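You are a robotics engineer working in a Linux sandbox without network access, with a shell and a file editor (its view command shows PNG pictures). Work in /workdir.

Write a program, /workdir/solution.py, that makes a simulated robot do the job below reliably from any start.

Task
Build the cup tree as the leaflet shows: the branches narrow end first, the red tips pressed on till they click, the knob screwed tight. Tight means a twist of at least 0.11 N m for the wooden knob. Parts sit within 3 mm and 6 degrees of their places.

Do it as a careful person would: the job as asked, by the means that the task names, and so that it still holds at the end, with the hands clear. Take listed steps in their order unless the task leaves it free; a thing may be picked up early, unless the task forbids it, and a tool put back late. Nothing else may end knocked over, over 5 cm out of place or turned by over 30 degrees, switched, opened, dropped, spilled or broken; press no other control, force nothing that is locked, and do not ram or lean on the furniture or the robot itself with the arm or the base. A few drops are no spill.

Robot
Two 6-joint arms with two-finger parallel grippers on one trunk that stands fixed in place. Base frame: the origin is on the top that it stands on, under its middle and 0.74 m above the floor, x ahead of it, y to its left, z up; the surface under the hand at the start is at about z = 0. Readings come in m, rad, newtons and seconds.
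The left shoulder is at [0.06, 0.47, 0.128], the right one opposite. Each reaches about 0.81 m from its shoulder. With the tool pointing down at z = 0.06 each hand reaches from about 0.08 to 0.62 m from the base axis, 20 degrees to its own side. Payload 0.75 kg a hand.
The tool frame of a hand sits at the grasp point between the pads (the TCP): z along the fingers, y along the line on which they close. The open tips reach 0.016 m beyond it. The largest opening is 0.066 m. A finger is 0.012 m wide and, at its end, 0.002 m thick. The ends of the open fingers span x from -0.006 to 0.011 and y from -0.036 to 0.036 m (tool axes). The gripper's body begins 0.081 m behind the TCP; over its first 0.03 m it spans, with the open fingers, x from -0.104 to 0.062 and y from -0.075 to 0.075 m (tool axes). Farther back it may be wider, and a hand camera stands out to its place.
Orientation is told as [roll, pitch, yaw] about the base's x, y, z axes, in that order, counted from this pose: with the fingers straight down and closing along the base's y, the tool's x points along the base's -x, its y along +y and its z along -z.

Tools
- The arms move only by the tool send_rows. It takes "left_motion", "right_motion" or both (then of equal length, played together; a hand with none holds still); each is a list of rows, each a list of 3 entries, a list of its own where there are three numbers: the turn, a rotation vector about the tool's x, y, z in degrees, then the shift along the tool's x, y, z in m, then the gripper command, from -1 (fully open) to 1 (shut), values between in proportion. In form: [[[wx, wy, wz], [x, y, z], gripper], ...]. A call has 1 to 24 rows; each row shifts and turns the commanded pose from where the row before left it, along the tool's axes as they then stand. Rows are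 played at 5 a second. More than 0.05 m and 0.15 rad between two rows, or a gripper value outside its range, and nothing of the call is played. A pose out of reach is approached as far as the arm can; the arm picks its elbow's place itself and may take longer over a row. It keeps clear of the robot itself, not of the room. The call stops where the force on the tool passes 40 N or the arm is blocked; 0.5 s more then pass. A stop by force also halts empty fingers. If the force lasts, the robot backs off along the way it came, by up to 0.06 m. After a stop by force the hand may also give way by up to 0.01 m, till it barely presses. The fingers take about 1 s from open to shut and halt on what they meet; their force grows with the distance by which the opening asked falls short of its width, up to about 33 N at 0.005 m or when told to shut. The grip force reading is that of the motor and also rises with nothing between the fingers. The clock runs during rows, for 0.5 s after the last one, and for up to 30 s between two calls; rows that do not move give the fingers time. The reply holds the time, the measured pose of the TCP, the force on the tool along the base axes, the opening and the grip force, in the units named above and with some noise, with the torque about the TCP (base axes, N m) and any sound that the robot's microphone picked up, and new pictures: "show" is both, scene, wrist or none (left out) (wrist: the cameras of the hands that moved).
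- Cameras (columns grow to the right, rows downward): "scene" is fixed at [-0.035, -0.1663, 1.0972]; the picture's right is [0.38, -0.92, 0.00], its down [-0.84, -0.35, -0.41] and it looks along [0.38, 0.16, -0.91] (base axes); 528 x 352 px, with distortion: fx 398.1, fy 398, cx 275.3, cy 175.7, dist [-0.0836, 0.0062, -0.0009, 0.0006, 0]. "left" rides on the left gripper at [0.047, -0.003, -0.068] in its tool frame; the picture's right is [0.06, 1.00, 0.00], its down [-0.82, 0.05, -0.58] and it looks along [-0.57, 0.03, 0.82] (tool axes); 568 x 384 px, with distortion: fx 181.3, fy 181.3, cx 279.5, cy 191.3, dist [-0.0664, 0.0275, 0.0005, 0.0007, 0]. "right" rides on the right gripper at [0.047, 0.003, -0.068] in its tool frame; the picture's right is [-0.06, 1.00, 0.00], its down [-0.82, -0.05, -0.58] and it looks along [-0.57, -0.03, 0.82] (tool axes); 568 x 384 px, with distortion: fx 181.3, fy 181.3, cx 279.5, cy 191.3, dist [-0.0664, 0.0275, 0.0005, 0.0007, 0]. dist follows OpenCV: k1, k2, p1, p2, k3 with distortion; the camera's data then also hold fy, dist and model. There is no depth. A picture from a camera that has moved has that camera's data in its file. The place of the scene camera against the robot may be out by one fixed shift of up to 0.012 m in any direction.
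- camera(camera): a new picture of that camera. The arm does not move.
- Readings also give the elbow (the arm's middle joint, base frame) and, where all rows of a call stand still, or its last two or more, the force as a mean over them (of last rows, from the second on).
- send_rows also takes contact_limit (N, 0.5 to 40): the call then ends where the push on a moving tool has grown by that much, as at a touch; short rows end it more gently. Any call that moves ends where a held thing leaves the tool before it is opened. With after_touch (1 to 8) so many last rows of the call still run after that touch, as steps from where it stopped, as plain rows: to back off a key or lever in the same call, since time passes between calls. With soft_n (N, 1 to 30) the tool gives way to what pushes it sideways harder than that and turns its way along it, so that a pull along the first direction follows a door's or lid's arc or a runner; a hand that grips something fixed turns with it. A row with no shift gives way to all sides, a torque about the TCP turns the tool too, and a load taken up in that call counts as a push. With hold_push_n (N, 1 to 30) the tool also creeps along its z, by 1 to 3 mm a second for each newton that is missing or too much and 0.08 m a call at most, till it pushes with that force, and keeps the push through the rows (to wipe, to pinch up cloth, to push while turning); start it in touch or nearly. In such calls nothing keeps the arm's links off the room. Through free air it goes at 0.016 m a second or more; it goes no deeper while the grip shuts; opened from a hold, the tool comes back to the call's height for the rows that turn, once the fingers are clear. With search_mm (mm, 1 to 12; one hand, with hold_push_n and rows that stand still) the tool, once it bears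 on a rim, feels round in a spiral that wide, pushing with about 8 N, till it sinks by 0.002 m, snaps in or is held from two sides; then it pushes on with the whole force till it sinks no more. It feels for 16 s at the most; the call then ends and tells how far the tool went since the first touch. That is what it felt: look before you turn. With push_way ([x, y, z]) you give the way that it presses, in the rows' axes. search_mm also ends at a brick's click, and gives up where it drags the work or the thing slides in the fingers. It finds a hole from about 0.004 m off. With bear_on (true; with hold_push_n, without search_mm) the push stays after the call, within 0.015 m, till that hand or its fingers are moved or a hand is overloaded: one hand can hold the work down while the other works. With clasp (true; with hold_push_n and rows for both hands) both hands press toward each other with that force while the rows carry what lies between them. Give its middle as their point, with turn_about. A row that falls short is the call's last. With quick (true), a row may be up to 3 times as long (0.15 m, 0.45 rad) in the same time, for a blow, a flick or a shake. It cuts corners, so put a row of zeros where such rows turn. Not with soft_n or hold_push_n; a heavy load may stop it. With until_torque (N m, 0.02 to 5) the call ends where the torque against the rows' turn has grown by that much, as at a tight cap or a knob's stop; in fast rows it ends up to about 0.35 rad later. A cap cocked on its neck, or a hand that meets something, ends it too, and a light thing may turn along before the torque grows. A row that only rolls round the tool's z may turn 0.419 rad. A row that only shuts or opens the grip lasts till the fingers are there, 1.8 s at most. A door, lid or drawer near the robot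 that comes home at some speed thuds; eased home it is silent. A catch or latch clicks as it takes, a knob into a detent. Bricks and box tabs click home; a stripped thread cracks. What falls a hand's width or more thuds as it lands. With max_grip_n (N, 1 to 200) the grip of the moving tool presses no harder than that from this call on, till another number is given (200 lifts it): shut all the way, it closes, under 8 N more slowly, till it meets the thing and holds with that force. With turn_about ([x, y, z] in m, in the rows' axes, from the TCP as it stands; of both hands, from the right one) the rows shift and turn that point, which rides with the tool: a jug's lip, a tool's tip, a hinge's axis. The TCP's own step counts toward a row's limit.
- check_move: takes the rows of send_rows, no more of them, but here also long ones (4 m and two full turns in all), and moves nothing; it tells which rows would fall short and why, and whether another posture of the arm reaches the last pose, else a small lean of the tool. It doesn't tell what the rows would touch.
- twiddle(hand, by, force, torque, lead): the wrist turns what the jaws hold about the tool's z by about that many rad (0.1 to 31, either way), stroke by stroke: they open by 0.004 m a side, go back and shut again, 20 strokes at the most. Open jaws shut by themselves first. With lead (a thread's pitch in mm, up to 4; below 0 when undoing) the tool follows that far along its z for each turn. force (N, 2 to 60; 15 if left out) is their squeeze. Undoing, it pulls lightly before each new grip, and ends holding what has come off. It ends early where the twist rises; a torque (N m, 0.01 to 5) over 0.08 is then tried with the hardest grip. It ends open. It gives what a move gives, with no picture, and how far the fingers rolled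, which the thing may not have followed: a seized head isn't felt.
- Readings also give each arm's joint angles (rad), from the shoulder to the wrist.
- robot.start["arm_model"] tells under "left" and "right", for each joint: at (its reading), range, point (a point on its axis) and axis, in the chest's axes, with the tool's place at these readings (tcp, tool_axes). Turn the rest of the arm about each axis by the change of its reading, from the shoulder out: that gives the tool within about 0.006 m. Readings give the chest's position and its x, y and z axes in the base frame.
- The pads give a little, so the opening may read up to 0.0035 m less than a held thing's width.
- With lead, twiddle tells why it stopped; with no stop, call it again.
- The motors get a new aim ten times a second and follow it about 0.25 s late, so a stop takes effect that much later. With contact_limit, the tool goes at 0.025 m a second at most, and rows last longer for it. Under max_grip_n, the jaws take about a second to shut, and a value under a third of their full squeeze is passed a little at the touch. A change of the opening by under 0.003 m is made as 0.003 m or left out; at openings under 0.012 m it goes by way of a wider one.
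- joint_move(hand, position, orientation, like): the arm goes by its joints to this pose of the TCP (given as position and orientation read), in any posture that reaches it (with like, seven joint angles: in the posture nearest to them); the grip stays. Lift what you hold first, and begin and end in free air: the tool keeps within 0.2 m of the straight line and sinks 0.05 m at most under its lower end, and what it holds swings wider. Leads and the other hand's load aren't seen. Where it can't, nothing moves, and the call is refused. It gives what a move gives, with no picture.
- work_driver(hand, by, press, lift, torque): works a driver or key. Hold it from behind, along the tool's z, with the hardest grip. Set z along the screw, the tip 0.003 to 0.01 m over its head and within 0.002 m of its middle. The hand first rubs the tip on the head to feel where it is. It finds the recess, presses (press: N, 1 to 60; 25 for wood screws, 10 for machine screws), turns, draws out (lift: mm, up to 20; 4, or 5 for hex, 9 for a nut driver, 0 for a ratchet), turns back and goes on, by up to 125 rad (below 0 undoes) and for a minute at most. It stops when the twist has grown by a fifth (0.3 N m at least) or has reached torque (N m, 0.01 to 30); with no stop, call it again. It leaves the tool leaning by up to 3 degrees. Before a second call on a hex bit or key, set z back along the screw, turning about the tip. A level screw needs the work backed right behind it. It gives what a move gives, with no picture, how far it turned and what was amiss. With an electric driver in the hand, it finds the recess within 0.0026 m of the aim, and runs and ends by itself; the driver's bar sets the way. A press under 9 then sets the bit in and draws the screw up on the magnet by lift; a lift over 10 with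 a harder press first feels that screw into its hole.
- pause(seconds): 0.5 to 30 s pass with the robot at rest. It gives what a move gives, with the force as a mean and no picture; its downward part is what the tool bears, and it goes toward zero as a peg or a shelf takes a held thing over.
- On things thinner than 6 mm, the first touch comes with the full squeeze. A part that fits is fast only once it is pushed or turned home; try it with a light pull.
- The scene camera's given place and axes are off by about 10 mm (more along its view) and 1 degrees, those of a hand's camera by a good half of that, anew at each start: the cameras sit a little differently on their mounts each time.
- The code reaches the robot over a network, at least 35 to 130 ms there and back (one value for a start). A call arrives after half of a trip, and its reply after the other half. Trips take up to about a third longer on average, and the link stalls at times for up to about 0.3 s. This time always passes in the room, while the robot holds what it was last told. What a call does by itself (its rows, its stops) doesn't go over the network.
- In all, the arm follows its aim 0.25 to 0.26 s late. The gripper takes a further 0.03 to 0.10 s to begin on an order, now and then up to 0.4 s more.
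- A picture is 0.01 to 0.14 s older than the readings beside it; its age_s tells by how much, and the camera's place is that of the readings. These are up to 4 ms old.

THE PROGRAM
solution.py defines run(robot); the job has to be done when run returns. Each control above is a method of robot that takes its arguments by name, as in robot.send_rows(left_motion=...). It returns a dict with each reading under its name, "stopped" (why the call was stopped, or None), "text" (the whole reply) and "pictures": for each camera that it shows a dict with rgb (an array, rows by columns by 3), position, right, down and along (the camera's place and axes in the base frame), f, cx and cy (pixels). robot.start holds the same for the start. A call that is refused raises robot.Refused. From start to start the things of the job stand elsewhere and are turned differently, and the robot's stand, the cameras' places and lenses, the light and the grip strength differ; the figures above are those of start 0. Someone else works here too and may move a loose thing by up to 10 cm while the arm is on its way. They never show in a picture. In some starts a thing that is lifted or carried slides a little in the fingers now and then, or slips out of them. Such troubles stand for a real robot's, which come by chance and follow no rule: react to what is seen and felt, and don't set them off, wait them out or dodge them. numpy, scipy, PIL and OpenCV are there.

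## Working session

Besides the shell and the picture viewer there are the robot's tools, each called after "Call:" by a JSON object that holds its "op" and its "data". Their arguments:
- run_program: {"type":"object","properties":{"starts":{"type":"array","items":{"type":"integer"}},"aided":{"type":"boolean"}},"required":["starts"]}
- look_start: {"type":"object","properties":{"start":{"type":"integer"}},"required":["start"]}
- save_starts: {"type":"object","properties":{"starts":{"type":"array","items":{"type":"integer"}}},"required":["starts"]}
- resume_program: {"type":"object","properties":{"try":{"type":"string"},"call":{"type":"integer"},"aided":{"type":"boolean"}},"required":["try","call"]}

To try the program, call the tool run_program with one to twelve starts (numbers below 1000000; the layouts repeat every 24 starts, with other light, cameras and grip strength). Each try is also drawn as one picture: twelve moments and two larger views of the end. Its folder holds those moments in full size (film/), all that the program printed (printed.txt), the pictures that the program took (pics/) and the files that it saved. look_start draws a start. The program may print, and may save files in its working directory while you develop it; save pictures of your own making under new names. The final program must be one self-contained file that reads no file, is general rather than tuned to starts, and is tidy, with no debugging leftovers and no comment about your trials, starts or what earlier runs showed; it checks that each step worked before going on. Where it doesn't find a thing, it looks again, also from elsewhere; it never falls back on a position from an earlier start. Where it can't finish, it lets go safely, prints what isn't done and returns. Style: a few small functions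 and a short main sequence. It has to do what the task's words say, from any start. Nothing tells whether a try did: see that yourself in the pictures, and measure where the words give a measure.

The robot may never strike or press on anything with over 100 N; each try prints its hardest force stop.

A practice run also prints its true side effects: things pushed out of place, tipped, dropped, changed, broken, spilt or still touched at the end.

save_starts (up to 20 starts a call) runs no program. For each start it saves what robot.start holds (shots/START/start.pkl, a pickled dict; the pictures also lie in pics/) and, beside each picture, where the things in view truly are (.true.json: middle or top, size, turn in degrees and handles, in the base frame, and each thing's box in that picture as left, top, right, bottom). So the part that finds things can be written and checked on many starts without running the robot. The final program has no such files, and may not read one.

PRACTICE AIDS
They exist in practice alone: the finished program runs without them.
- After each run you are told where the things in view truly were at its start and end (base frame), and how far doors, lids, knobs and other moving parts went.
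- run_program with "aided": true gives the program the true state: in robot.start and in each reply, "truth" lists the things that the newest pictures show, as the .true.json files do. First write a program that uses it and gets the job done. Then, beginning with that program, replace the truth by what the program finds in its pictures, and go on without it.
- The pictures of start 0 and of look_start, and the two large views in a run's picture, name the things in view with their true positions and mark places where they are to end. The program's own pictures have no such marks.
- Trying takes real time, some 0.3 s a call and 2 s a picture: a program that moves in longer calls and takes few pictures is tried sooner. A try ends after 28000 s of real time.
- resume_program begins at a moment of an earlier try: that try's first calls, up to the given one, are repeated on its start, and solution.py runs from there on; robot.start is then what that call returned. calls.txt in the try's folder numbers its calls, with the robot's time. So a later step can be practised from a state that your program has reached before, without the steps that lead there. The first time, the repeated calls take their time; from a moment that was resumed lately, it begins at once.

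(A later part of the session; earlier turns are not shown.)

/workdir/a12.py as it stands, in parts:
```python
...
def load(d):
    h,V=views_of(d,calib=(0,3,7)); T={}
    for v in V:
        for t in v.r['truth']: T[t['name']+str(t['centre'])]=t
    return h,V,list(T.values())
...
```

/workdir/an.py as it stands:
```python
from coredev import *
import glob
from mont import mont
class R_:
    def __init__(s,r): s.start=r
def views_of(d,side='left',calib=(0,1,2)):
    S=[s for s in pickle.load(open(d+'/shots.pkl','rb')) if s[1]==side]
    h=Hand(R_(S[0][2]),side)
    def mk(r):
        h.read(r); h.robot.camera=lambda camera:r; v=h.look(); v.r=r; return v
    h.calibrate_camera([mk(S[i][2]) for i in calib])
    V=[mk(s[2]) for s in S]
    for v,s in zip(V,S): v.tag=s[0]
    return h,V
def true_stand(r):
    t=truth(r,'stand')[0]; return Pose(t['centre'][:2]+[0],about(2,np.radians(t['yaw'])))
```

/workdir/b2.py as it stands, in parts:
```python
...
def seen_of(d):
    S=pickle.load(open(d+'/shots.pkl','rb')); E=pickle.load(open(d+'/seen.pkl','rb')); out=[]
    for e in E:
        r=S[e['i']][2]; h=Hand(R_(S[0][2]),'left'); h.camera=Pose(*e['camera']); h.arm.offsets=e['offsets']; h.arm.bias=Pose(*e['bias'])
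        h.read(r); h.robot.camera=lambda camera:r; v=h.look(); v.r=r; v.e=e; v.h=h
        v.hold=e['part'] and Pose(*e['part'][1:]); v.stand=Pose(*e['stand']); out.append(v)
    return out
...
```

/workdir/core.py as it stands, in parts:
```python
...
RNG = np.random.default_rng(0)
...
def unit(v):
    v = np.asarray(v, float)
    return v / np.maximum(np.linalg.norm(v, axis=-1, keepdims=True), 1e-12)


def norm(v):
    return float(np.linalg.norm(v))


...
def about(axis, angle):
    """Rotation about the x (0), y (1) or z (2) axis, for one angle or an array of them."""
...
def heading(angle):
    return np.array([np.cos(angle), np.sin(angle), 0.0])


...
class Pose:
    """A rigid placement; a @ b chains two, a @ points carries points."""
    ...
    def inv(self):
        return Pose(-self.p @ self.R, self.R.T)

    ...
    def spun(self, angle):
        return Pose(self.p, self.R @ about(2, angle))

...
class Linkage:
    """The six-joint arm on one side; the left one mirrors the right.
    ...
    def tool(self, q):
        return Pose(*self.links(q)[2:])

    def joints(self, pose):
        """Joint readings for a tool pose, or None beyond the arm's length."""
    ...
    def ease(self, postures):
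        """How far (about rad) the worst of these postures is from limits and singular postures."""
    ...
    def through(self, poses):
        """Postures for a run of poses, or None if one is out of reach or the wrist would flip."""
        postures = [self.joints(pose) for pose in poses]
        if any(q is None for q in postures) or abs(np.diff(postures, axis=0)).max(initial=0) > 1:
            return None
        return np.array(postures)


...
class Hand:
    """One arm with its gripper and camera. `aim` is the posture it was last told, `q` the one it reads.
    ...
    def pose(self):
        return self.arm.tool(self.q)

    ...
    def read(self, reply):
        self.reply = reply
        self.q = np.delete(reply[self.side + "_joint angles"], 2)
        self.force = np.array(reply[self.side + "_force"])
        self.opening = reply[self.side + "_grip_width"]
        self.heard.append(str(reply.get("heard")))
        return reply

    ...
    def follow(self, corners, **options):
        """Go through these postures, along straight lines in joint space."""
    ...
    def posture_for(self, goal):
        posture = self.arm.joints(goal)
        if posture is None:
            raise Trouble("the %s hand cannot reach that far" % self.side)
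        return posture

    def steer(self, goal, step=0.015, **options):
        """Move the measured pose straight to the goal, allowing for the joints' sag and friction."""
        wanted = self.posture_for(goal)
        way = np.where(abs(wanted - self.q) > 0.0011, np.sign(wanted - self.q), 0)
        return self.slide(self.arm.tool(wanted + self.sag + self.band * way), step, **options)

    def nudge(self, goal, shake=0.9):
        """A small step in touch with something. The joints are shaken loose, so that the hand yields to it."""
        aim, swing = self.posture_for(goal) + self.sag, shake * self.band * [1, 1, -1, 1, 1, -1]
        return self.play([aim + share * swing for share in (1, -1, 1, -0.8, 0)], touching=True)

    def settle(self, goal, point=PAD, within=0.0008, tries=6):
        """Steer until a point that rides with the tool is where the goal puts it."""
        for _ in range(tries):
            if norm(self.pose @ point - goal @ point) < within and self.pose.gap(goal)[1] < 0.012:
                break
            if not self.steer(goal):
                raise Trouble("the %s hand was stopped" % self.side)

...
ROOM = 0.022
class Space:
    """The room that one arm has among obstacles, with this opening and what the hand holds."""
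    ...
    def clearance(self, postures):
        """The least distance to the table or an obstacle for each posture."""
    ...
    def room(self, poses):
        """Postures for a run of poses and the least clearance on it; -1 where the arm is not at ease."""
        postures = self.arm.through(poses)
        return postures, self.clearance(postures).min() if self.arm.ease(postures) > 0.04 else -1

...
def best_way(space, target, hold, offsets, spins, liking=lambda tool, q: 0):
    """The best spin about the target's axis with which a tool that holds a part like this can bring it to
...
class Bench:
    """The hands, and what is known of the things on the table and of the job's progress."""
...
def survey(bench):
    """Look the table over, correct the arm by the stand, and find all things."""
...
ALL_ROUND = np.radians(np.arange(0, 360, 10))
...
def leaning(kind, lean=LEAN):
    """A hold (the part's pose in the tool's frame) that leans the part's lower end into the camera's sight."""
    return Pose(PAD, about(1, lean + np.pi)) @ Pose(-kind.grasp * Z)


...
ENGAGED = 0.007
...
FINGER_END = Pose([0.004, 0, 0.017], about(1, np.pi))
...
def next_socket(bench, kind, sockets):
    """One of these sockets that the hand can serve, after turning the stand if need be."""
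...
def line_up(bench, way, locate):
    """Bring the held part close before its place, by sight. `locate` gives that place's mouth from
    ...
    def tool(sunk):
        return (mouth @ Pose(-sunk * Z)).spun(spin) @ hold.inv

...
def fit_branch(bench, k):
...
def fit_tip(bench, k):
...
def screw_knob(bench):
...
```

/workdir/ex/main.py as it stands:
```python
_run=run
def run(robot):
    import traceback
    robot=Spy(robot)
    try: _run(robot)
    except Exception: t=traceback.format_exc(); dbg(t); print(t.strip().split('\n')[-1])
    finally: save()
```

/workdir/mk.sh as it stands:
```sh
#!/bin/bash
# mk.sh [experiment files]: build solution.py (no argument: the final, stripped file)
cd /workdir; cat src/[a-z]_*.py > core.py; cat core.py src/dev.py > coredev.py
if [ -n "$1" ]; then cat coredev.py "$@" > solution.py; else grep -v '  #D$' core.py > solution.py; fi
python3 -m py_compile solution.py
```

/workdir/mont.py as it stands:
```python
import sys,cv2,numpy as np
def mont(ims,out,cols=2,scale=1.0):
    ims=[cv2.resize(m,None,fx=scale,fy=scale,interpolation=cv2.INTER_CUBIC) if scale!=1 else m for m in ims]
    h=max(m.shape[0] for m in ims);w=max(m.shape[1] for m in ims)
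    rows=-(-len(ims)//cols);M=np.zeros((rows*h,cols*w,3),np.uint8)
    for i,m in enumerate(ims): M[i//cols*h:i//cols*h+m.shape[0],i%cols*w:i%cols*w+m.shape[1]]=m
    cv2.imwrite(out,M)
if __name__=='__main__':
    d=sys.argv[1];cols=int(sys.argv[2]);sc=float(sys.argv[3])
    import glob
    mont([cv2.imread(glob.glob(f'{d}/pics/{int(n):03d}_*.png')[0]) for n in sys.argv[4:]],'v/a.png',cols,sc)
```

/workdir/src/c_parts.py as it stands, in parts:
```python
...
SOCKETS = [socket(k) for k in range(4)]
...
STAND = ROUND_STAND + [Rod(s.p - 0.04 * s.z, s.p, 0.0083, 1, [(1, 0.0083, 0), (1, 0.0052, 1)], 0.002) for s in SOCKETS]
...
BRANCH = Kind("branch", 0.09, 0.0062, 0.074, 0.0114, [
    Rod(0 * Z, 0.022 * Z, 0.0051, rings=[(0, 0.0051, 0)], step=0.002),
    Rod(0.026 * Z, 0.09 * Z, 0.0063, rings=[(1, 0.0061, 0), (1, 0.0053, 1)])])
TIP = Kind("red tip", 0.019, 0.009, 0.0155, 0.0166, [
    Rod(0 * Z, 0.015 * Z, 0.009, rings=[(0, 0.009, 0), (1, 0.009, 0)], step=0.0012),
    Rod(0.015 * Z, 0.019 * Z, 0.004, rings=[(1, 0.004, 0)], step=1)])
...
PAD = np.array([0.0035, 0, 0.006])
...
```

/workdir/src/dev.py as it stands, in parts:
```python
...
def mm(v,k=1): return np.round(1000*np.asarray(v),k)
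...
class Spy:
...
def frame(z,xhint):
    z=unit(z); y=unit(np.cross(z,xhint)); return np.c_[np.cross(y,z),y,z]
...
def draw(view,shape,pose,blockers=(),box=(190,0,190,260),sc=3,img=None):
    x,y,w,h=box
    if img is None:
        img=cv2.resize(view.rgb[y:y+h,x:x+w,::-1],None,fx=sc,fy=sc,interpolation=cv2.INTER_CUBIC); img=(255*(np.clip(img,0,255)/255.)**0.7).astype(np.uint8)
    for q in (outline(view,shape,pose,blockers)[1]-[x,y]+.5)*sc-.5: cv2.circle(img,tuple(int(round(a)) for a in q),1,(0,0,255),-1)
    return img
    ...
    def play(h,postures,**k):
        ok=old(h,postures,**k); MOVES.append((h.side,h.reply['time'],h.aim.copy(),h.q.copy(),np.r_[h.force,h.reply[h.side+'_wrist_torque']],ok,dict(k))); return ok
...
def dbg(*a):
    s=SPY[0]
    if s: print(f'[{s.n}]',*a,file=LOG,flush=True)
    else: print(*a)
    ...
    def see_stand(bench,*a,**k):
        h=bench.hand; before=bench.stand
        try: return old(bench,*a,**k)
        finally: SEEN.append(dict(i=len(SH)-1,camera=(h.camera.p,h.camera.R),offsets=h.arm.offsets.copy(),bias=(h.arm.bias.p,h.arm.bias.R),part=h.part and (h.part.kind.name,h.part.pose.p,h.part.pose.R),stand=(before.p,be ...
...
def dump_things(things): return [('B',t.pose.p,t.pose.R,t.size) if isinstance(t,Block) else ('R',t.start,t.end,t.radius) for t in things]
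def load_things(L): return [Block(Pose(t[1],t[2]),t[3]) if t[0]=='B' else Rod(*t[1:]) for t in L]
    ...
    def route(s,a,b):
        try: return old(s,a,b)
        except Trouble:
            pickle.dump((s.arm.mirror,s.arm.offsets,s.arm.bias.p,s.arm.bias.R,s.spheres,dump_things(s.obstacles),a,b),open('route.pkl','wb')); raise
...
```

```bash
cd /workdir && cat > lg.sh <<'EOF'
#!/bin/bash
# lg.sh RUN [extra grep -v patterns]: the short log
d=$(ls -d runs/$1* | head -1); shift
a=(); for p in "$@"; do a+=(-e "$p"); done
grep -v -e '  feed' -e '\] hold' -e 'see branch' -e '\] stand' -e 'spot \[0. 0. 0.\]' -e '^  File' -e '^    ' -e '\] found' -e '\] branches' "${a[@]}" $d/dbg.txt | cut -c1-170
EOF
chmod +x lg.sh; ./lg.sh 027_start0 grip handy; ./lg.sh 027_start4 grip handy; cat > b5.py <<'EOF'
from an import *
import sys
m,off,bp,bR,sph_,obs,a,b=pickle.load(open(glob.glob('runs/'+sys.argv[1]+'*/route.pkl')[0],'rb'))
arm=Linkage('left' if m<0 else 'right'); arm.offsets=off; arm.bias=Pose(bp,bR)
S=Space(arm,load_things(obs),0.03); S.spheres=sph_
print(np.round(a,2),np.round(b,2),mm(arm.tool(a).p),mm(arm.tool(b).p),np.round(arm.tool(b).z,2),mm(S.clearance(np.array([a,b]))),arm.ease(a),arm.ease(b))
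for q in (a,b):
    for t in S.obstacles:
        c=Space(arm,[t],0.03); c.spheres=sph_; c=c.clearance(q)[0]
        if c<0.02: print('  near',mm(c),dump_things([t])[0][:2],dump_things([t])[0][-1])
    p=arm.tool(q)
    for far in (.01,.02,.03,.07,.13):
        print(far,[ (lambda j: (round(arm.ease(j),2),None if j is None else mm(S.clearance(j))[0]))(arm.joints(p+far*w)) for w in (Z,-p.z,unit(Z-p.z))])
import time; t=time.time()
try: print(S.route(a,b))
except Trouble as e: print(e)
print(time.time()-t)
EOF
python3 b5.py 027_start4 | sed 's/np.float64//g'
```

```text
[23] calibrated 10 [  0.  -1.  -4. -34.  16.  14.] [226.3 174.7   0. ] 105.1
[58] peck [[-1.3, -0.1, 2.4], [-0.7, -1.0, -0.8], [-0.6, -0.1, -4.3]] -> [ -0.7   1.3 -21.6]
[61] branch 0 0.77 75 foot [ 0.  -0.1 -1. ] end [-1.6  0.7 89. ]
[99] peck [[-0.0, 1.2, 1.7], [1.1, -0.3, 0.2], [-0.3, -0.1, -1.0]] -> [ -0.3  -0.5 -21.2]
[102] branch 1 0.75 75 foot [ 0.1 -0.4  0.1] end [-0.7  1.9 90.1]
[139] peck [[-0.3, 0.5, 1.9], [0.2, 0.8, 0.1], [-1.4, 0.4, -1.0]] -> [ -3.7   0.4 -21.1]
[142] branch 3 0.78 75 foot [0.2 0.1 0.2] end [-0.9 -1.2 90.2]
[142] yaws [2.4 0.  2.4 2.4 2.4 2.4 2.4 0.  0.  2.4 2.4 2.1 0.  0.  0.  2.1 2.4 2.4 2.4 2.4 2.4 2.4 2.4 2.4]
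[152] lifted 3.7 [ 0. -0. 12.] [ -5.5   7.9 -14.8] 0.0214 angle -135.0 [ 1.06 -0.05  1.74  0.03  1.47  1.13]
[157] expect [226.3 174.3   0. ] -30.2
[158] locate 0.64 [222.8 177.2   0. ] -29.8
[197] peck [[1.2, -0.4, 2.3], [-0.4, -0.3, -1.4], [-0.2, -0.9, -4.2]] -> [ -0.3  -5.  -21. ]
[200] branch 2 0.74 70 foot [ 0.2 -0.3  0.3] end [ 0.1 -0.2 90.3]
[205] see red tip 0.68 78 [ 0.9 -1.7  0.8]
[207] see red tip 0.06 78 [1.  0.1 0. ]
[207] Traceback (most recent call last):
<run_path>.Trouble: the red tip is not where it was

[23] calibrated 10 [ 0.  2. -1. 39. 11. -1.] [280.1 102.6   0. ] 109.9
[57] peck [[0.4, -0.4, 2.1], [0.9, 0.8, 0.5], [0.7, 1.3, 0.6]] -> [1.7 1.4 0.7]
[58] spot [-0.2 -0.2  0. ]
[73] peck [[-0.0, -0.1, 2.3], [0.3, 0.2, -1.3], [-1.0, -0.2, -4.9]] -> [ -1.1   0.6 -21.6]
[76] branch 0 0.82 75 foot [ 0.  -0.3 -0.7] end [-1.   0.5 89.3]
[112] peck [[0.3, 0.0, 2.0], [-1.5, -0.0, -1.7], [-1.0, -0.4, -4.5]] -> [ -3.1   0.6 -21.6]
[115] branch 3 0.81 75 foot [ 0.1 -0.1 -0.9] end [-0.9  0.9 89.1]
[115] yaws [4.9 4.4 4.9 4.9 4.9 4.3 2.4 4.5 4.9 4.3 2.4 1.9 0.  2.3 2.3 0.  0.  2.2 2.4 2.4 2.4 2.4 2.4 4.2]
[123] lifted 4.2 [ 0. -0. 12.] [ -4.1   7.2 -16.6] 0.0214 angle -135.0 [ 1.02  0.24  1.36 -0.03  1.55  1.22]
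[128] expect [280.3 103.3   0. ] -24.7
[129] locate 0.67 [279.8 107.3   0. ] -24.3
[166] peck [[0.0, 0.0, 2.3], [1.0, 0.6, 0.5], [0.1, 1.6, -0.7]] -> [ 0.3  1.4 -0.7]
[167] spot [-0.2 -0.5  0. ]
[181] peck [[0.4, 0.4, 2.2], [0.3, 0.5, -0.1], [-0.7, 1.6, -3.1]] -> [ -0.2   2.2 -21.2]
[184] branch 1 0.81 75 foot [ 0.2  0.1 -0.3] end [ 0.1  0.7 89.7]
[221] peck [[1.4, -0.6, 2.2], [2.2, -0.4, 0.8], [0.9, -2.0, 1.1]] -> [ 1.  -2.6  0.6]
[222] spot [0.  0.2 0. ]
[233] peck [[0.4, 1.2, 1.5], [-0.7, -1.3, 0.2], [-1.6, -2.7, 0.2]] -> [-2.1 -3.5  0.3]
[234] spot [0.  0.2 0. ]
[243] peck [[0.4, 0.2, 2.0], [0.9, -1.5, 0.5], [0.2, -2.8, 0.1]] -> [ 0.9 -2.7  0.2]
[245] spot [0.  0.5 0. ]
[254] peck [[0.5, -0.0, 2.2], [0.9, -2.1, 0.3], [1.2, -2.5, 0.2]] -> [ 0.2 -3.2  0.5]
[255] spot [0.  0.5 0. ]
[266] peck [[0.2, -0.2, 2.0], [3.0, -1.0, 0.3], [2.3, -2.4, 0.1]] -> [ 3.  -2.   0.2]
[267] spot [-0.2  0.5  0. ]
[278] peck [[-2.5, -0.8, 1.5], [0.3, -0.9, 0.1], [0.5, -1.9, 0.1]] -> [ 1.2 -1.5 -0.1]
[283] spot [-0.5  0.8  0. ]
[293] peck [[-0.1, 0.2, 1.8], [-0.0, -0.3, 0.7], [-0.2, -1.2, -2.9]] -> [ 0.4 -1.1 -4. ]
[294] spot [-0.5  1.2  0. ]
[311] peck [[-3.1, -0.1, 1.6], [0.1, -1.7, 0.1], [0.2, -2.1, -0.2]] -> [  2.6  -1.9 -10.3]
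[314] branch 2 0.76 75 foot [ 0.1 -0.3  3. ] end [-0.9  0.3 93. ]
[315] Traceback (most recent call last):
<run_path>.Trouble: no clear way for the arm

[ 1.28 -0.19  1.96 -0.27  1.09 -2.23] [ 0.66  0.31  1.69  0.21  0.84 -0.69] [198.4 146.1 190.1] [415.4 144.8  82.3] [ 0.12 -0.32 -0.94] [27.8 13.5] 0.8201857660022043 0.5878084626625883
0.01 [((0.81), (36.6)), ((0.82), (36.7)), ((0.82), (36.8))]
0.02 [((0.8), (45.7)), ((0.82), (46.0)), ((0.81), (46.0))]
0.03 [((0.8), (55.1)), ((0.82), (55.5)), ((0.81), (55.5))]
0.07 [((0.77), (82.7)), ((0.82), (94.4)), ((0.79), (92.6))]
0.13 [((0.68), (107.7)), ((0.68), (112.1)), ((0.68), (108.1))]
  near 13.5 ('R', array([0.29481615, 0.13789051, 0.15792987])) 0.0063
0.01 [((0.62), (7.1)), ((0.61), (7.6)), ((0.61), (7.2))]
0.02 [((0.64), (1.9)), ((0.63), (3.3)), ((0.64), (2.3))]
0.03 [((0.67), (-0.2)), ((0.66), (2.3)), ((0.67), (0.6))]
0.07 [((0.79), (19.6)), ((0.76), (25.5)), ((0.78), (22.0))]
0.13 [((0.97), (66.7)), ((0.92), (44.2)), ((0.95), (53.9))]
[array([ 0.93300156, -0.1940407 ,  1.64866368, -0.30912815,  0.77844738, -1.76975196]), array([ 0.67972608,  0.26250664,  1.516687  ,  0.01030653,  0.87088872, -1.28230721]), array([ 0.66421807,  0.31405618,  1.69140538,  0.20532976,  0.83780846, -0.69162407])]
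0.45873045921325684
```

```bash
cd /workdir && cat > ex/appr.py <<'EOF'
def run(robot):
    robot=Spy(robot); h=Hand(robot,'left'); rng=np.random.default_rng(1)
    hold=leaning(BRANCH); R=collections.defaultdict(list)
    h.follow([np.array([-1.2,-0.33,1.59,0,1.9,0])])
    n=0
    while n<7:
        st=Pose(h.arm.shoulder*[1,1,0]+rng.uniform(.3,.5)*heading(1.3)+0.02*Z,about(2,rng.uniform(0,6.3)))
        mouth=(st@SOCKETS[rng.integers(2)]).spun(np.pi+rng.uniform(-.3,.3))
        tool=lambda g:(mouth@Pose(g*Z))@hold.inv
        qs=h.arm.through([tool(g) for g in (.03,0,-.02)])
        if h.arm.ease(qs)<0.2: continue
        n+=1
        end=lambda:mouth.inv@(h.pose@hold.p)
        def dith(goal,pat):
            aim,sw=h.posture_for(goal)+h.sag,h.band*[1,1,-1,1,1,-1]
            h.play([aim+s*sw for s in pat],touching=True)
        def M1():
            h.settle(tool(.002),hold.p,.0006); h.steer(tool(-.001),touching=True)
        def M2(pat,gain):
            for g in (.005,.003,.001,-.001):
                dith(tool(g),pat); e=h.posture_for(tool(g))-h.q; h.sag=h.sag+gain*e
        def M3():
            w=h.posture_for(tool(.005)); way=np.sign(h.posture_for(tool(-.001))-w)
            h.steer(tool(.005))
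            for g in (.003,.001,-.001):
                w=h.posture_for(tool(g)); d=w-h.q; lag=h.aim-h.q
                at=(lag-h.sag)/h.band
                go=abs(d)>0.0008
                jump=np.where(go&(at*np.sign(d)<0.5),h.sag+h.band*np.sign(d)-lag,0)
                h.play([h.aim+np.where(go,d,0)+jump])
        def M4():
            for g in (.005,.003,.001,-.001): h.steer(tool(g))
        for name,f in dict(M1=M1,A7=lambda:M2([.9,-.9,.9,-.72,0],.7),B5=lambda:M2([1.4,-1.3,1.15,-1,.8,-.6,0],.5),C5=lambda:M2([1.2,1.2,-1.1,-1.1,.9,.9,-.7,-.7,0],.5),M3=M3,M4=M4).items():
            for rep in range(2):
                h.follow([qs[0]+rng.normal(size=6)*0.04,qs[0]]); h.settle(tool(.013),hold.p,.001,3); h.settle(tool(.007),hold.p,.001,3)
                f(); R[name].append(end()+0.001*Z)
    for k,v in R.items(): v=np.array(v); print(k,'rms',mm(np.sqrt((v**2).mean(0)),2),'lat',np.sort(mm(np.hypot(v[:,0],v[:,1]))))
EOF
./mk.sh ex/appr.py
```

```text
(no output)
```

Call:
{"op": "run_program", "data": {"starts": [4,7]}}

```text
start 4: the program ran to its end; ended at 948 s after 895 calls; force stops 0; side effects: none; picture: runs/028_start4/film.png
truly, at the start (base frame, m): cup tree stand middle [0.287, 0.107, 0.106], turned 111.0 degrees; steel branch middle [0.207, 0.268, 0.051], turned -90.0 degrees; steel branch middle [0.253, 0.267, 0.051], turned -90.0 degrees; steel branch middle [0.299, 0.267, 0.051], turned -90.0 degrees; steel branch middle [0.345, 0.267, 0.051], turned -90.0 degrees; red tip cap middle [0.099, 0.096, 0.01], turned 88.0 degrees; red tip cap middle [0.422, 0.153, 0.01], turned -92.0 degrees; red tip cap middle [0.198, -0.028, 0.01], turned 170.0 degrees; red tip cap middle [0.331, -0.065, 0.01], turned 110.0 degrees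; wooden knob middle [0.421, 0.07, 0.018], turned -167.0 degrees; wooden branch holder middle [0.276, 0.267, 0.012], turned 0.0 degrees; white rack base middle [0.275, -0.55, 0.02], turned -90.0 degrees; leaflet middle [0.566, 0.122, 0.133], turned -87.0 degrees; long bright tube middle [0.272, -0.28, 0.022], turned -90.0 degrees; black side rail middle [0.33, -0.29, 0.017], turned 0.0 degrees; long bright tube middle [0.241, -0.28, 0.022], turned -90.0 degrees
truly, at the end (base frame, m): cup tree stand middle [0.287, 0.107, 0.106], turned 111.0 degrees; steel branch middle [0.207, 0.268, 0.051], turned -90.0 degrees; steel branch middle [0.253, 0.267, 0.051], turned -90.0 degrees; steel branch middle [0.299, 0.267, 0.051], turned -90.0 degrees; steel branch middle [0.345, 0.267, 0.051], turned -90.0 degrees; red tip cap middle [0.099, 0.096, 0.01], turned 88.0 degrees; red tip cap middle [0.422, 0.153, 0.01], turned -92.0 degrees; red tip cap middle [0.198, -0.028, 0.01], turned 170.0 degrees; red tip cap middle [0.331, -0.065, 0.01], turned 110.0 degrees; wooden knob middle [0.421, 0.07, 0.018], turned -167.0 degrees; white rack base middle [0.275, -0.55, 0.02], turned -90.0 degrees; long bright tube middle [0.272, -0.28, 0.022], turned -90.0 degrees; black side rail middle [0.33, -0.29, 0.017], turned 0.0 degrees; long bright tube middle [0.241, -0.28, 0.022], turned -90.0 degrees; teal locking strip middle [0.382, -0.315, 0.007], turned 0.0 degrees; long bright tube middle [0.21, -0.28, 0.022], turned -90.0 degrees
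M1 rms [0.9  0.8  1.46] lat [0.2 0.7 0.7 0.9 0.9 1.  1.  1.  1.2 1.4 1.4 1.4 1.9 2. ]
A7 rms [0.73 0.45 0.62] lat [0.1 0.2 0.2 0.2 0.3 0.4 0.5 0.6 0.7 0.8 1.  1.  1.5 2. ]
B5 rms [0.93 0.69 0.72] lat [0.3 0.3 0.6 0.7 0.7 0.9 1.1 1.2 1.3 1.4 1.4 1.5 1.7 1.7]
C5 rms [0.58 0.65 0.63] lat [0.1 0.4 0.4 0.4 0.5 0.5 0.6 0.6 0.7 0.9 0.9 1.1 1.5 1.8]
M3 rms [0.58 0.62 0.61] lat [0.2 0.4 0.6 0.7 0.8 0.8 0.8 0.8 0.8 1.  1.  1.1 1.1 1.2]
M4 rms [0.84 0.55 0.65] lat [0.3 0.4 0.4 0.5 0.5 0.7 0.8 0.8 0.9 1.1 1.4 1.5 1.6 1.7]

start 7: the program ran to its end; ended at 921 s after 846 calls; force stops 0; side effects: none; picture: runs/028_start7/film.png
truly, at the start (base frame, m): cup tree stand middle [0.373, 0.173, 0.106], turned -99.0 degrees; steel branch middle [0.305, 0.302, 0.051], turned -93.0 degrees; steel branch middle [0.35, 0.3, 0.051], turned -93.0 degrees; steel branch middle [0.396, 0.298, 0.051], turned -93.0 degrees; steel branch middle [0.442, 0.296, 0.051], turned -93.0 degrees; red tip cap middle [0.155, 0.06, 0.01], turned 128.0 degrees; red tip cap middle [0.231, 0.202, 0.01], turned 171.0 degrees; red tip cap middle [0.469, -0.039, 0.01], turned -171.0 degrees; red tip cap middle [0.371, 0.039, 0.01], turned 98.0 degrees; wooden knob middle [0.494, 0.047, 0.018], turned 138.0 degrees; white rack base middle [0.375, -0.55, 0.02], turned -90.0 degrees; long bright tube middle [0.31, -0.28, 0.022], turned -90.0 degrees; long bright tube middle [0.279, -0.28, 0.022], turned -90.0 degrees; long bright tube middle [0.341, -0.28, 0.022], turned -90.0 degrees; long bright tube middle [0.248, -0.28, 0.022], turned -90.0 degrees; long bright tube middle [0.372, -0.28, 0.022], turned -90.0 degrees
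truly, at the end (base frame, m): cup tree stand middle [0.373, 0.173, 0.106], turned -99.0 degrees; steel branch middle [0.305, 0.302, 0.051], turned -93.0 degrees; steel branch middle [0.35, 0.3, 0.051], turned -93.0 degrees; steel branch middle [0.396, 0.298, 0.051], turned -93.0 degrees; steel branch middle [0.442, 0.296, 0.051], turned -93.0 degrees; red tip cap middle [0.155, 0.06, 0.01], turned 128.0 degrees; red tip cap middle [0.231, 0.202, 0.01], turned 171.0 degrees; red tip cap middle [0.469, -0.039, 0.01], turned -171.0 degrees; red tip cap middle [0.371, 0.039, 0.01], turned 98.0 degrees; wooden knob middle [0.494, 0.047, 0.018], turned 138.0 degrees; white rack base middle [0.375, -0.55, 0.02], turned -90.0 degrees; long bright tube middle [0.31, -0.28, 0.022], turned -90.0 degrees; long bright tube middle [0.279, -0.28, 0.022], turned -90.0 degrees; long bright tube middle [0.341, -0.28, 0.022], turned -90.0 degrees; long bright tube middle [0.248, -0.28, 0.022], turned -90.0 degrees; long bright tube middle [0.372, -0.28, 0.022], turned -90.0 degrees
M1 rms [1.11 0.77 1.22] lat [0.3 0.5 0.5 0.9 0.9 0.9 1.  1.2 1.3 1.5 1.5 1.7 1.8 2.8]
A7 rms [0.75 0.79 0.75] lat [0.1 0.1 0.5 0.6 0.6 0.7 0.8 0.9 0.9 1.  1.4 1.5 1.6 2.4]
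B5 rms [0.73 0.67 0.66] lat [0.1 0.3 0.4 0.5 0.7 0.7 0.8 0.9 1.  1.2 1.2 1.2 1.5 1.8]
C5 rms [0.74 0.58 0.7 ] lat [0.2 0.3 0.4 0.5 0.6 0.6 0.6 0.7 1.  1.1 1.1 1.2 1.4 1.8]
M3 rms [0.83 0.63 0.81] lat [0.4 0.5 0.6 0.6 0.8 0.8 1.  1.  1.1 1.2 1.2 1.4 1.4 1.6]
M4 rms [0.99 0.76 1.14] lat [0.1 0.2 0.4 0.5 0.6 0.7 0.9 1.  1.4 1.4 1.5 1.9 2.1 2.1]
```

```bash
cd /workdir && cat > ed.py <<'EOF'
class F:
    def __init__(s,n): import glob; s.p=glob.glob('/workdir/src/'+n+'*')[0]; s.s=open(s.p).read()
    def rep(s,a,b):
        assert s.s.count(a)==1,(s.s.count(a),a); s.s=s.s.replace(a,b); return s.w()
    def cut(s,a,b,new):
        i=s.s.index(a); j=s.s.index(b,i) if b else len(s.s); s.s=s.s[:i]+new+s.s[j:]; return s.w()
    def w(s): open(s.p,'w').write(s.s); return s
EOF
python3 - <<'EOF'
from ed import F
f=F('e_')
f.rep('''    def settle(self''','''    def creep(self, goal, way, point):
        """Nudge along a way through the last bit of free air, learning where the loosened joints come to rest."""
        self.settle(goal + -0.006 * way, point, 0.0015, 3)
        for gap in (0.004, 0.002, 0, 0, 0, 0):
            self.nudge(goal + -gap * way)
            if gap == 0 and norm(self.pose @ point - goal @ point) < 0.0009:
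                break
            self.sag = self.sag + 0.7 * (self.posture_for(goal + -gap * way) - self.q)

    def feed(self, start, way, most, patience, gone=0.0):
        """Nudge on along a way from the start, until the hand has gone this far or trails its aim by more
        than `patience`. Returns how far it has gone."""
        asked = gone
        while gone < most and asked - gone < patience:
            asked += 0.003 if patience - (asked - gone) > 0.0045 else 0.002
            going = self.nudge(start + asked * way)
            gone = (self.pose @ PAD - start @ PAD) @ way
            dbg('  feed', mm(asked), mm(gone), mm((self.pose @ self.part.pose.p - start @ self.part.pose.p) @ (start.R @ self.part.pose.R)) if self.part else '', np.round(self.force @ start.R, 1))  #D
            if not going:
                break
        if gone < most:
            self.nudge(start + gone * way, 0.5)
        return gone

    def settle(self''')
f=F('h_')
f.cut("def feed","def free_places","")
f.rep('''    hand.settle(place.spun(way.spin) @ part.pose.inv + 0.008 * Z, part.pose.p, 0.002)
    feed(hand, -Z, 0.018, 0.0035)
''','''    above = place.spun(way.spin) @ part.pose.inv + 0.005 * Z
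    hand.creep(above, -Z, part.pose.p)
    hand.feed(above, -Z, 0.012, 0.003)
''')
f.rep('''    return best_way(space, part.pose, hold, [0.06 * Z, 0.03 * Z, 0.003 * Z], ALL_ROUND,
                    lambda tool, q: -0.1 * abs(q[5]) - 0.2 * abs(q[3]))
''','''
    def liking(tool, q):
        headroom = space.room([tool + 0.08 * Z, tool + 0.105 * Z, tool + 0.13 * Z])[1]
        return 30 * np.clip(headroom, 0, ROOM) - 0.1 * abs(q[5]) - 0.2 * abs(q[3])

    return best_way(space, part.pose, hold, [0.06 * Z, 0.03 * Z, 0.003 * Z], ALL_ROUND, liking)
''')
f=F('f_')
f.rep("for spread in (0.25, 0.5, 0.8):","for spread in (0.25, 0.5, 0.8) * 3:")
f.rep('''        backed = [self.arm.joints(pose + far * way) for pose in map(self.arm.tool, ends)
                  for way in (Z, -pose.z, unit(Z - pose.z)) for far in (0.03, 0.07, 0.13)]
''','''        backed = [self.arm.joints(pose + far * unit(way)) for pose in map(self.arm.tool, ends)
                  for way in (Z, -pose.z, *RNG.normal(0.5 * Z, 1, (3, 3))) for far in (0.03, 0.07, 0.13)]
''')
f.rep("[:45]","[:55]")
f=F('i_')
f.cut("def line_up","def nearness",'''def line_up(bench, way, locate):
    """Bring the held part close before its place, by sight. `locate` gives that place's mouth from
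    a picture and the stand's pose in it. Returns the mouth."""
    hand = bench.hand
    mouth = locate(*see_stand(bench))
    hand.settle((mouth @ Pose(0.009 * Z)).spun(way.spin) @ hand.part.pose.inv, hand.part.pose.p, 0.002)
    return locate(*see_stand(bench))


def peck(hand, mouth, spin, depth):
    """Feed the held part into the mouth to this depth, or until it meets something.
    Returns where its end has got to, in the mouth's frame."""
    hold, gap = hand.part.pose, 0.002
    start = (mouth @ Pose(gap * Z)).spun(spin) @ hold.inv
    hand.creep(start, -mouth.z, hold.p)
    dbg('crept', mm(mouth.inv @ (hand.pose @ hold.p)))  #D
    gone = hand.feed(start, -mouth.z, gap + ENGAGED, 0.0035)
    if gone >= gap + ENGAGED:
        hand.feed(start, -mouth.z, gap + depth - 0.001, 0.006, gone)
    dbg('peck', mm(mouth.inv @ (hand.pose @ hold.p)))  #D
    return mouth.inv @ (hand.pose @ hold.p)


''')
f.rep("hand.steer((mouth @ Pose(spot + 0.005 * Z))","hand.steer((mouth @ Pose(spot + 0.008 * Z))")
f.rep("ENGAGED = 0.007","ENGAGED = 0.006")
f.rep('''    hand.settle(way.tool + (top - way.tool @ FINGER_END.p - 0.002 * push), FINGER_END.p)
    feed(hand, push, 0.012, 0.003)
''','''    start = way.tool + (top - way.tool @ FINGER_END.p - 0.003 * push)
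    hand.creep(start, push, FINGER_END.p)
    hand.feed(start, push, 0.014, 0.003)
''')
f.rep("for gap in (0.012, 0.004):","for gap in (0.02, 0.01):")
f=F('j_')
f.rep('''    hand.settle((mouth + 0.002 * Z).spun(way.spin) @ hold.inv, hold.p, 0.0006)
''','''    start = (mouth + 0.002 * Z).spun(way.spin) @ hold.inv
    hand.creep(start, -Z, hold.p)
''')
f.rep("feed(hand, -Z, 0.008, 0.004)","hand.feed(start, -Z, 0.008, 0.004)")
f=F('z_')
f.cut("def run",None,'''def build(bench):
    survey(bench)
    while len(bench.branches) < 4:
        fit_branch(bench, next_socket(bench, BRANCH, set(range(4)) - set(bench.branches)))
    while len(bench.tips) < 4:
        fit_tip(bench, next_socket(bench, TIP, set(range(4)) - set(bench.tips)))
    screw_knob(bench)


def run(robot):
    bench = Bench(robot)
    for _ in range(3):
        try:
            build(bench)
            break
        except Trouble as trouble:
            print("Trouble:", trouble)
            dbg("Trouble:", trouble)  #D
''')
f=F('h_')
f.rep('''    parts = [part for part in bench.loose if part.kind is kind]
''','''    if hand.part and hand.part.kind is kind:
        return
    parts = [part for part in bench.loose if part.kind is kind]
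''')
EOF
./mk.sh ex/main.py
```

```text
(no output)
```

Call:
{"op": "run_program", "data": {"starts": [0,4]}}

```text
start 0: the program ran to its end; ended at 597 s after 457 calls; force stops 0; side effects: mt tip1 is still touched; picture: runs/029_start0/film.png
truly, at the start (base frame, m): cup tree stand middle [0.225, 0.172, 0.106], turned 104.0 degrees; steel branch middle [0.273, 0.353, 0.051], turned -75.0 degrees; steel branch middle [0.317, 0.364, 0.051], turned -75.0 degrees; steel branch middle [0.362, 0.376, 0.051], turned -75.0 degrees; steel branch middle [0.406, 0.387, 0.051], turned -75.0 degrees; red tip cap middle [0.368, 0.09, 0.01], turned -108.0 degrees; red tip cap middle [0.308, 0.031, 0.01], turned 145.0 degrees; red tip cap middle [0.056, 0.196, 0.01], turned -175.0 degrees; red tip cap middle [0.048, 0.132, 0.01], turned -134.0 degrees; wooden knob middle [0.386, 0.262, 0.018], turned 137.0 degrees; wooden branch holder middle [0.34, 0.37, 0.012], turned 15.0 degrees; white rack base middle [0.275, -0.5, 0.02], turned -90.0 degrees; leaflet middle [0.584, 0.253, 0.133], turned -90.0 degrees; leaflet middle [0.579, -0.5, 0.133], turned -90.0 degrees; long bright tube middle [0.272, -0.23, 0.022], turned -90.0 degrees; teal locking strip middle [0.382, -0.265, 0.007], turned 0.0 degrees
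truly, at the end (base frame, m): cup tree stand middle [0.225, 0.172, 0.106], turned 103.0 degrees; steel branch middle [0.176, 0.161, 0.171], turned 136.0 degrees; steel branch middle [0.236, 0.124, 0.116], turned -133.0 degrees; steel branch middle [0.213, 0.221, 0.116], turned 34.0 degrees; steel branch middle [0.273, 0.184, 0.171], turned -57.0 degrees; red tip cap middle [0.146, 0.154, 0.2], turned 83.0 degrees; red tip cap middle [0.275, 0.158, 0.329], turned 58.0 degrees; red tip cap middle [0.056, 0.196, 0.01], turned -175.0 degrees; red tip cap middle [0.303, 0.192, 0.2], turned -78.0 degrees; wooden knob middle [0.386, 0.262, 0.018], turned 137.0 degrees; white rack base middle [0.275, -0.5, 0.02], turned -90.0 degrees; leaflet middle [0.579, -0.5, 0.133], turned -90.0 degrees; long bright tube middle [0.272, -0.23, 0.022], turned -90.0 degrees; teal locking strip middle [0.382, -0.265, 0.007], turned 0.0 degrees; black side rail middle [0.33, -0.24, 0.017], turned 0.0 degrees; long bright tube middle [0.241, -0.23, 0.022], turned -90.0 degrees
Trouble: the tip cannot be brought to its branch
Trouble: the tip cannot be brought to its branch
Trouble: the tip cannot be brought to its branch

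start 4: the program ran to its end; ended at 900 s after 697 calls; force stops 1, the hardest at 40 N; side effects: none; picture: runs/029_start4/film.png
truly, at the start (base frame, m): cup tree stand middle [0.287, 0.107, 0.106], turned 111.0 degrees; steel branch middle [0.207, 0.268, 0.051], turned -90.0 degrees; steel branch middle [0.253, 0.267, 0.051], turned -90.0 degrees; steel branch middle [0.299, 0.267, 0.051], turned -90.0 degrees; steel branch middle [0.345, 0.267, 0.051], turned -90.0 degrees; red tip cap middle [0.099, 0.096, 0.01], turned 88.0 degrees; red tip cap middle [0.422, 0.153, 0.01], turned -92.0 degrees; red tip cap middle [0.198, -0.028, 0.01], turned 170.0 degrees; red tip cap middle [0.331, -0.065, 0.01], turned 110.0 degrees; wooden knob middle [0.421, 0.07, 0.018], turned -167.0 degrees; wooden branch holder middle [0.276, 0.267, 0.012], turned 0.0 degrees; white rack base middle [0.275, -0.55, 0.02], turned -90.0 degrees; leaflet middle [0.566, 0.122, 0.133], turned -87.0 degrees; long bright tube middle [0.272, -0.28, 0.022], turned -90.0 degrees; black side rail middle [0.33, -0.29, 0.017], turned 0.0 degrees; long bright tube middle [0.241, -0.28, 0.022], turned -90.0 degrees
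truly, at the end (base frame, m): cup tree stand middle [0.287, 0.112, 0.106], turned 160.0 degrees; steel branch middle [0.27, 0.065, 0.171], turned -165.0 degrees; steel branch middle [0.334, 0.094, 0.116], turned -77.0 degrees; steel branch middle [0.24, 0.129, 0.116], turned 84.0 degrees; steel branch middle [0.304, 0.158, 0.171], turned -6.0 degrees; red tip cap middle [0.363, 0.083, 0.145], turned 66.0 degrees; red tip cap middle [0.211, 0.14, 0.145], turned 104.0 degrees; red tip cap middle [0.26, 0.035, 0.2], turned 54.0 degrees; red tip cap middle [0.315, 0.188, 0.2], turned 159.0 degrees; wooden knob middle [0.421, 0.07, 0.018], turned -167.0 degrees; white rack base middle [0.275, -0.55, 0.02], turned -90.0 degrees; long bright tube middle [0.272, -0.28, 0.022], turned -90.0 degrees; black side rail middle [0.33, -0.29, 0.017], turned 0.0 degrees; long bright tube middle [0.241, -0.28, 0.022], turned -90.0 degrees; teal locking strip middle [0.382, -0.315, 0.007], turned 0.0 degrees; wooden branch holder middle [0.272, 0.271, 0.012], turned 0.0 degrees
Trouble: the right hand cannot get at the knob
Trouble: the right hand cannot get at the knob
Trouble: the right hand cannot get at the knob
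```

```bash
cd /workdir && ./lg.sh 029_start4 grip 'see red' '\] branch' yaws | sed -n '1,200p' | cut -c1-130; echo; ./lg.sh 029_start0 grip 'see red' '\] branch' yaws crept | awk '/red tip|Trouble|press|tip|peck|handy|NOTE/' | cut -c1-130
```

```text
[23] calibrated 10 [ 0.  1. -0. 38. 11.  0.] [280.  102.7   0. ] 110.1
[23] handy {0: 2.43, 3: 2.43}
[50] crept [1.  0.5 1.4]
[63] peck [ -1.4  -0.3 -21.1]
[66] handy {3: 2.43}
[93] crept [ 0.2 -0.3  2.2]
[104] peck [ -2.   -0.  -21.6]
[115] lifted 4.3 [ 0.  0. 12.] [ -2.7   6.2 -16.4] 0.0214 angle -135.0 [ 1.03  0.24  1.36 -0.03  1.55  1.22]
[120] expect [280.2 102.8   0. ] -24.6
[121] locate 0.7 [277.2 107.7   0. ] -23.8
[121] handy {1: 2.44, 2: 2.44}
[149] crept [-0.6  0.3  0.6]
[161] peck [ -1.    1.8 -21.6]
[164] handy {2: 2.44}
[188] crept [-0.4  0.3  1.5]
[198] peck [ -2.3  -0.6 -21.3]
[201] handy {1: 2.31, 2: 2.31}
[233] crept [-0.   0.4  2.4]
[236] peck [-0.6  0.   1.8]
[237] spot [0.8 0.  0. ]
[245] crept [-1.1  0.1  2.1]
[254] peck [-0.1 -0.  -8.2]
[261] tip 1 0.69 71 [ 1.7  0.3 81.8]
[266] tip 1 0.76 62 [ 0.8  0.9 81.6]
[278]   press 10 [-0.4  0.   0.1] [ 5.5  0.8 11.3] None
[279]   press 15 [-0.9  0.4  0.3] [10.2  2.9 16.8] None
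[280]   press 20 [-0.9  0.   0.3] [11.6 -2.8 20.2] None
[281]   press 25 [-0.9 -0.  -0.2] [14.8 -2.2 24.1] None
[282]    NOTE send_rows ['heard: snap']
[282]   press 30 [-1.2  0.1 -0.8] [16.7 -0.7 26.6] snap
[286] tip 1 0.71 78 [ 1.8  0.6 81.2]
[286] handy {2: 2.31}
[309] crept [0.1 0.1 1.4]
[317]    NOTE send_rows ['heard: snap']
[318] peck [  0.6  -3.1 -10. ]
[331] tip 2 0.72 69 [ 3.  2. 82.]
[337] tip 2 0.81 54 [ 2.6  2.6 80.8]
[350]   press 10 [-1.  -0.   0.1] [ 5.3 -2.   8.8] None
[351]   press 15 [-1.  -0.5 -0.2] [ 6.   1.3 14.4] None
[352]   press 20 [-1.8 -0.7 -0.3] [ 8.6 -0.  18.5] None
[353]   press 25 [-1.7 -1.5 -0.1] [12.2 -1.8 22.1] None
[354]   press 30 [-1.9 -1.  -0.4] [12.2  2.1 23.7] None
[355]   press 35 [-2.6 -2.  -0.5] [15.3  0.9 30.6] None
[356]    NOTE send_rows ['stopped in row 1 (left hand): the force on the tool passed its limit at 40 N (the readings are from afte
[356]   press 40 [-0.8 -2.3 -0.1] [3.4 0.8 3.3] None
[360] tip 2 0.71 78 [ 3.   1.6 81.3]
[374] lifted 2.0 [ 0.  0. 16.] [ -7.3  10.9 -16.3] 0.0214 angle -180.0 [ 1.03  0.23  1.38 -0.04  1.56  1.48]
[379] expect [276.7 107.8   0. ] 155.2
[380] locate 0.57 [272.7 115.4   0. ] 152.3
[390] lifted 3.6 [ 0. -0. 12.] [ -4.8   6.9 -16.8] 0.0214 angle 4.2 [ 1.03  0.18  1.43 -0.04  1.53  0.06]
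[395] expect [276.7 107.8   0. ] 158.4
[396] locate 0.63 [279.9 107.4   0. ] 158.8
[396] handy {0: 2.31, 3: 2.31}
[418] crept [0.6 0.1 2.4]
[421] peck [ 0.1 -1.1  2. ]
[422] spot [0.  0.8 0. ]
[428] crept [ 0.4 -0.2  2.3]
[431] peck [ 0.8 -1.4  2.2]
[432] spot [-0.5  1.   0. ]
[439] crept [-0.4  0.3  2.1]
[442] peck [-0.2 -0.4  2.3]
[447] spot [0.8 1.2 0. ]
[452] crept [ 0.4 -0.7  2. ]
[461] peck [-0.  -1.2 -8.1]
[470] tip 0 0.71 72 [ 2.6 -0.5 82.4]
[477] tip 0 0.81 54 [ 2.1 -1.5 81.9]
[486]   press 10 [-0.7 -0.6  0.4] [ 7.1 -2.6 11.7] None
[487]   press 15 [-0.6 -0.7  0.2] [ 9.4 -4.6 15.9] None
[488]   press 20 [-1.4 -1.2  0. ] [10.6 -0.2 17.5] None
[489]   press 25 [-1.6 -0.6 -0.4] [13.  -1.6 22.5] None
[490]   press 30 [-1.4 -1.1 -0.1] [15.8 -1.4 26.3] None
[491]    NOTE send_rows ['heard: snap']
[491]   press 35 [-1.7 -1.  -1.3] [17.9 -2.6 30.8] snap
[495] tip 0 0.71 78 [ 2.9 -1.  81.5]
[495] handy {3: 2.31}
[558] crept [0.1 0.5 3.5]
[560] peck [-0.4 -1.4  0.3]
[561] spot [0.2 0.5 0. ]
[570] crept [0.7 0.1 3.8]
[572] peck [ 0.4 -0.6  3.9]
[573] spot [-0.5  1.   0. ]
[582] crept [ 0.3 -0.2  3.5]
[585] peck [-0.1 -0.5  3.2]
[590] spot [0.8 1.2 0. ]
[597] crept [-0.   1.5  4.8]
[599] peck [-0.2  0.5  4.7]
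[600] spot [-1.8  0.   0. ]
[607] crept [0.2 0.2 2.4]
[616] peck [ 0.1 -0.5 -5.7]
[629] tip 3 0.72 78 [ 1.5  0.5 82.4]
[632] tip 3 0.81 53 [ 1.6 -0.4 81.7]
[641]   press 10 [ 0.   0.4 -0. ] [ 6.4  2.9 10.2] None
[642]   press 15 [-0.8  0.6 -0.3] [ 8.1  1.7 13.4] None
[643]   press 20 [-0.6  0.4 -0.4] [10.1 -0.4 18.6] None
[644]    NOTE send_rows ['heard: snap']
[644]   press 25 [-2.2  0.3 -1.6] [12.1 -1.  21.9] snap
[648] tip 3 0.72 78 [ 2.3 -0.  81.5]
[649] Trouble: the right hand cannot get at the knob
[672] locate 0.68 [280.2 107.1   0. ] 158.1
[673] Trouble: the right hand cannot get at the knob
[696] locate 0.65 [279.8 108.    0. ] -21.2
[697] Trouble: the right hand cannot get at the knob

[23] handy {0: 2.44, 1: 2.44, 3: 2.44}
[55] peck [ -0.5   0.8 -21.3]
[58] handy {1: 2.44, 3: 2.44}
[81] peck [-1.3  0.2 -0.6]
[105] peck [ -0.9   2.2 -19.8]
[108] handy {3: 2.44}
[139] peck [ -2.    0.4 -21.3]
[142] handy {2: 1.84}
[172] peck [ -0.4   0.  -21.3]
[175] handy {0: 2.18, 1: 2.31, 3: 2.3}
[208] peck [-0.3  0.7  3.2]
[220] peck [0.9 2.  3.3]
[232] peck [-0.5  0.6  2.7]
[245] peck [-0.4  1.7  0.1]
[254] peck [-0.6 -0.   1.5]
[267] peck [ 0.1  1.6 -9.4]
[276] tip 1 0.71 70 [ 2.7  1.3 82.8]
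[281] tip 1 0.8 55 [ 2.5  1.4 82.7]
[290]   press 10 [-0.4  0.1  0.1] [3.2 0.8 7.5] None
[291]   press 15 [-0.5  0.3 -0.7] [ 6.7 -3.7 13.1] None
[292]   press 20 [-1.2  0.1 -0.7] [ 7.8 -2.2 16.6] None
[293]    NOTE send_rows ['heard: snap']
[293]   press 25 [-0.9  0.3 -2.2] [10.4 -5.1 20. ] snap
[297] tip 1 0.7 78 [ 3.1  1.  82.1]
[297] handy {0: 2.18, 3: 2.3}
[324] peck [5.2 0.2 2.2]
[336] peck [ 3.9 -0.1  2.4]
[348] peck [ 5.3 -0.2  1. ]
[365] peck [ 3.8 -1.6 -8.6]
[374] tip 3 0.7 70 [ 2.2 -0.8 84. ]
[377] tip 3 0.8 52 [ 1.9  0.4 83.9]
[389]   press 10 [-0.5  0.8 -1.6] [ 2.4 -2.7  0.8] None
[390]   press 15 [-2.1 -0.  -1.5] [4.  1.  7.4] None
[391]   press 20 [-2.4 -0.1 -1.6] [ 6.1  0.8 13.2] None
[392]   press 25 [-2.7 -0.1 -2.1] [ 7.7  5.3 22.2] None
[393]    NOTE send_rows ['heard: snap']
[393]   press 30 [-2.1 -0.3 -2.7] [10.1  1.6 21. ] snap
[397] tip 3 0.69 73 [ 2.7 -0.1 82.7]
[397] handy {0: 2.17}
[412] Trouble: the tip cannot be brought to its branch
[434] handy {0: 2.18}
[434] Trouble: the tip cannot be brought to its branch
[457] handy {0: 2.18}
[457] Trouble: the tip cannot be brought to its branch
```

```bash
cd /workdir && cat > b6.py <<'EOF'
from b2 import *
W=seen_of('runs/029_start4')
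print([(i,v.e['i'],v.e['part'] and v.e['part'][0][:3]) for i,v in enumerate(W)][-22:])
ims=[]
cands=[]
for v in W[-14:]:
    red=(v.rgb[...,0]>1.8*v.rgb[...,1])&(v.rgb[...,0]>50)
    n,lab,st,c=cv2.connectedComponentsWithStats(red.astype(np.uint8))
    for j in range(1,n):
        if st[j,4]>250: cands.append((v,c[j],st[j,4]))
seen=[]
for v,c,a in cands:
    if any(norm(c-s)<12 for s in seen): continue
    seen.append(c); x,y=(c-32).astype(int)
    if x<0 or y<0 or x>568-64 or y>384-64: continue
    ims.append(draw(v,[STAND[0]],Pose([5,5,5]),box=(x,y,64,64),sc=5))
mont(ims[:8],'v/a.png',4)
EOF
python3 b6.py
```

```text
[(21, 52, 'red'), (22, 53, None), (23, 54, None), (24, 56, None), (25, 57, None), (26, 59, None), (27, 64, 'red'), (28, 65, 'red'), (29, 66, 'red'), (30, 67, 'red'), (31, 68, 'red'), (32, 69, None), (33, 70, None), (34, 72, None), (35, 80, 'red'), (36, 81, 'red'), (37, 82, 'red'), (38, 83, 'red'), (39, 84, 'red'), (40, 85, None), (41, 86, None), (42, 88, None)]
```

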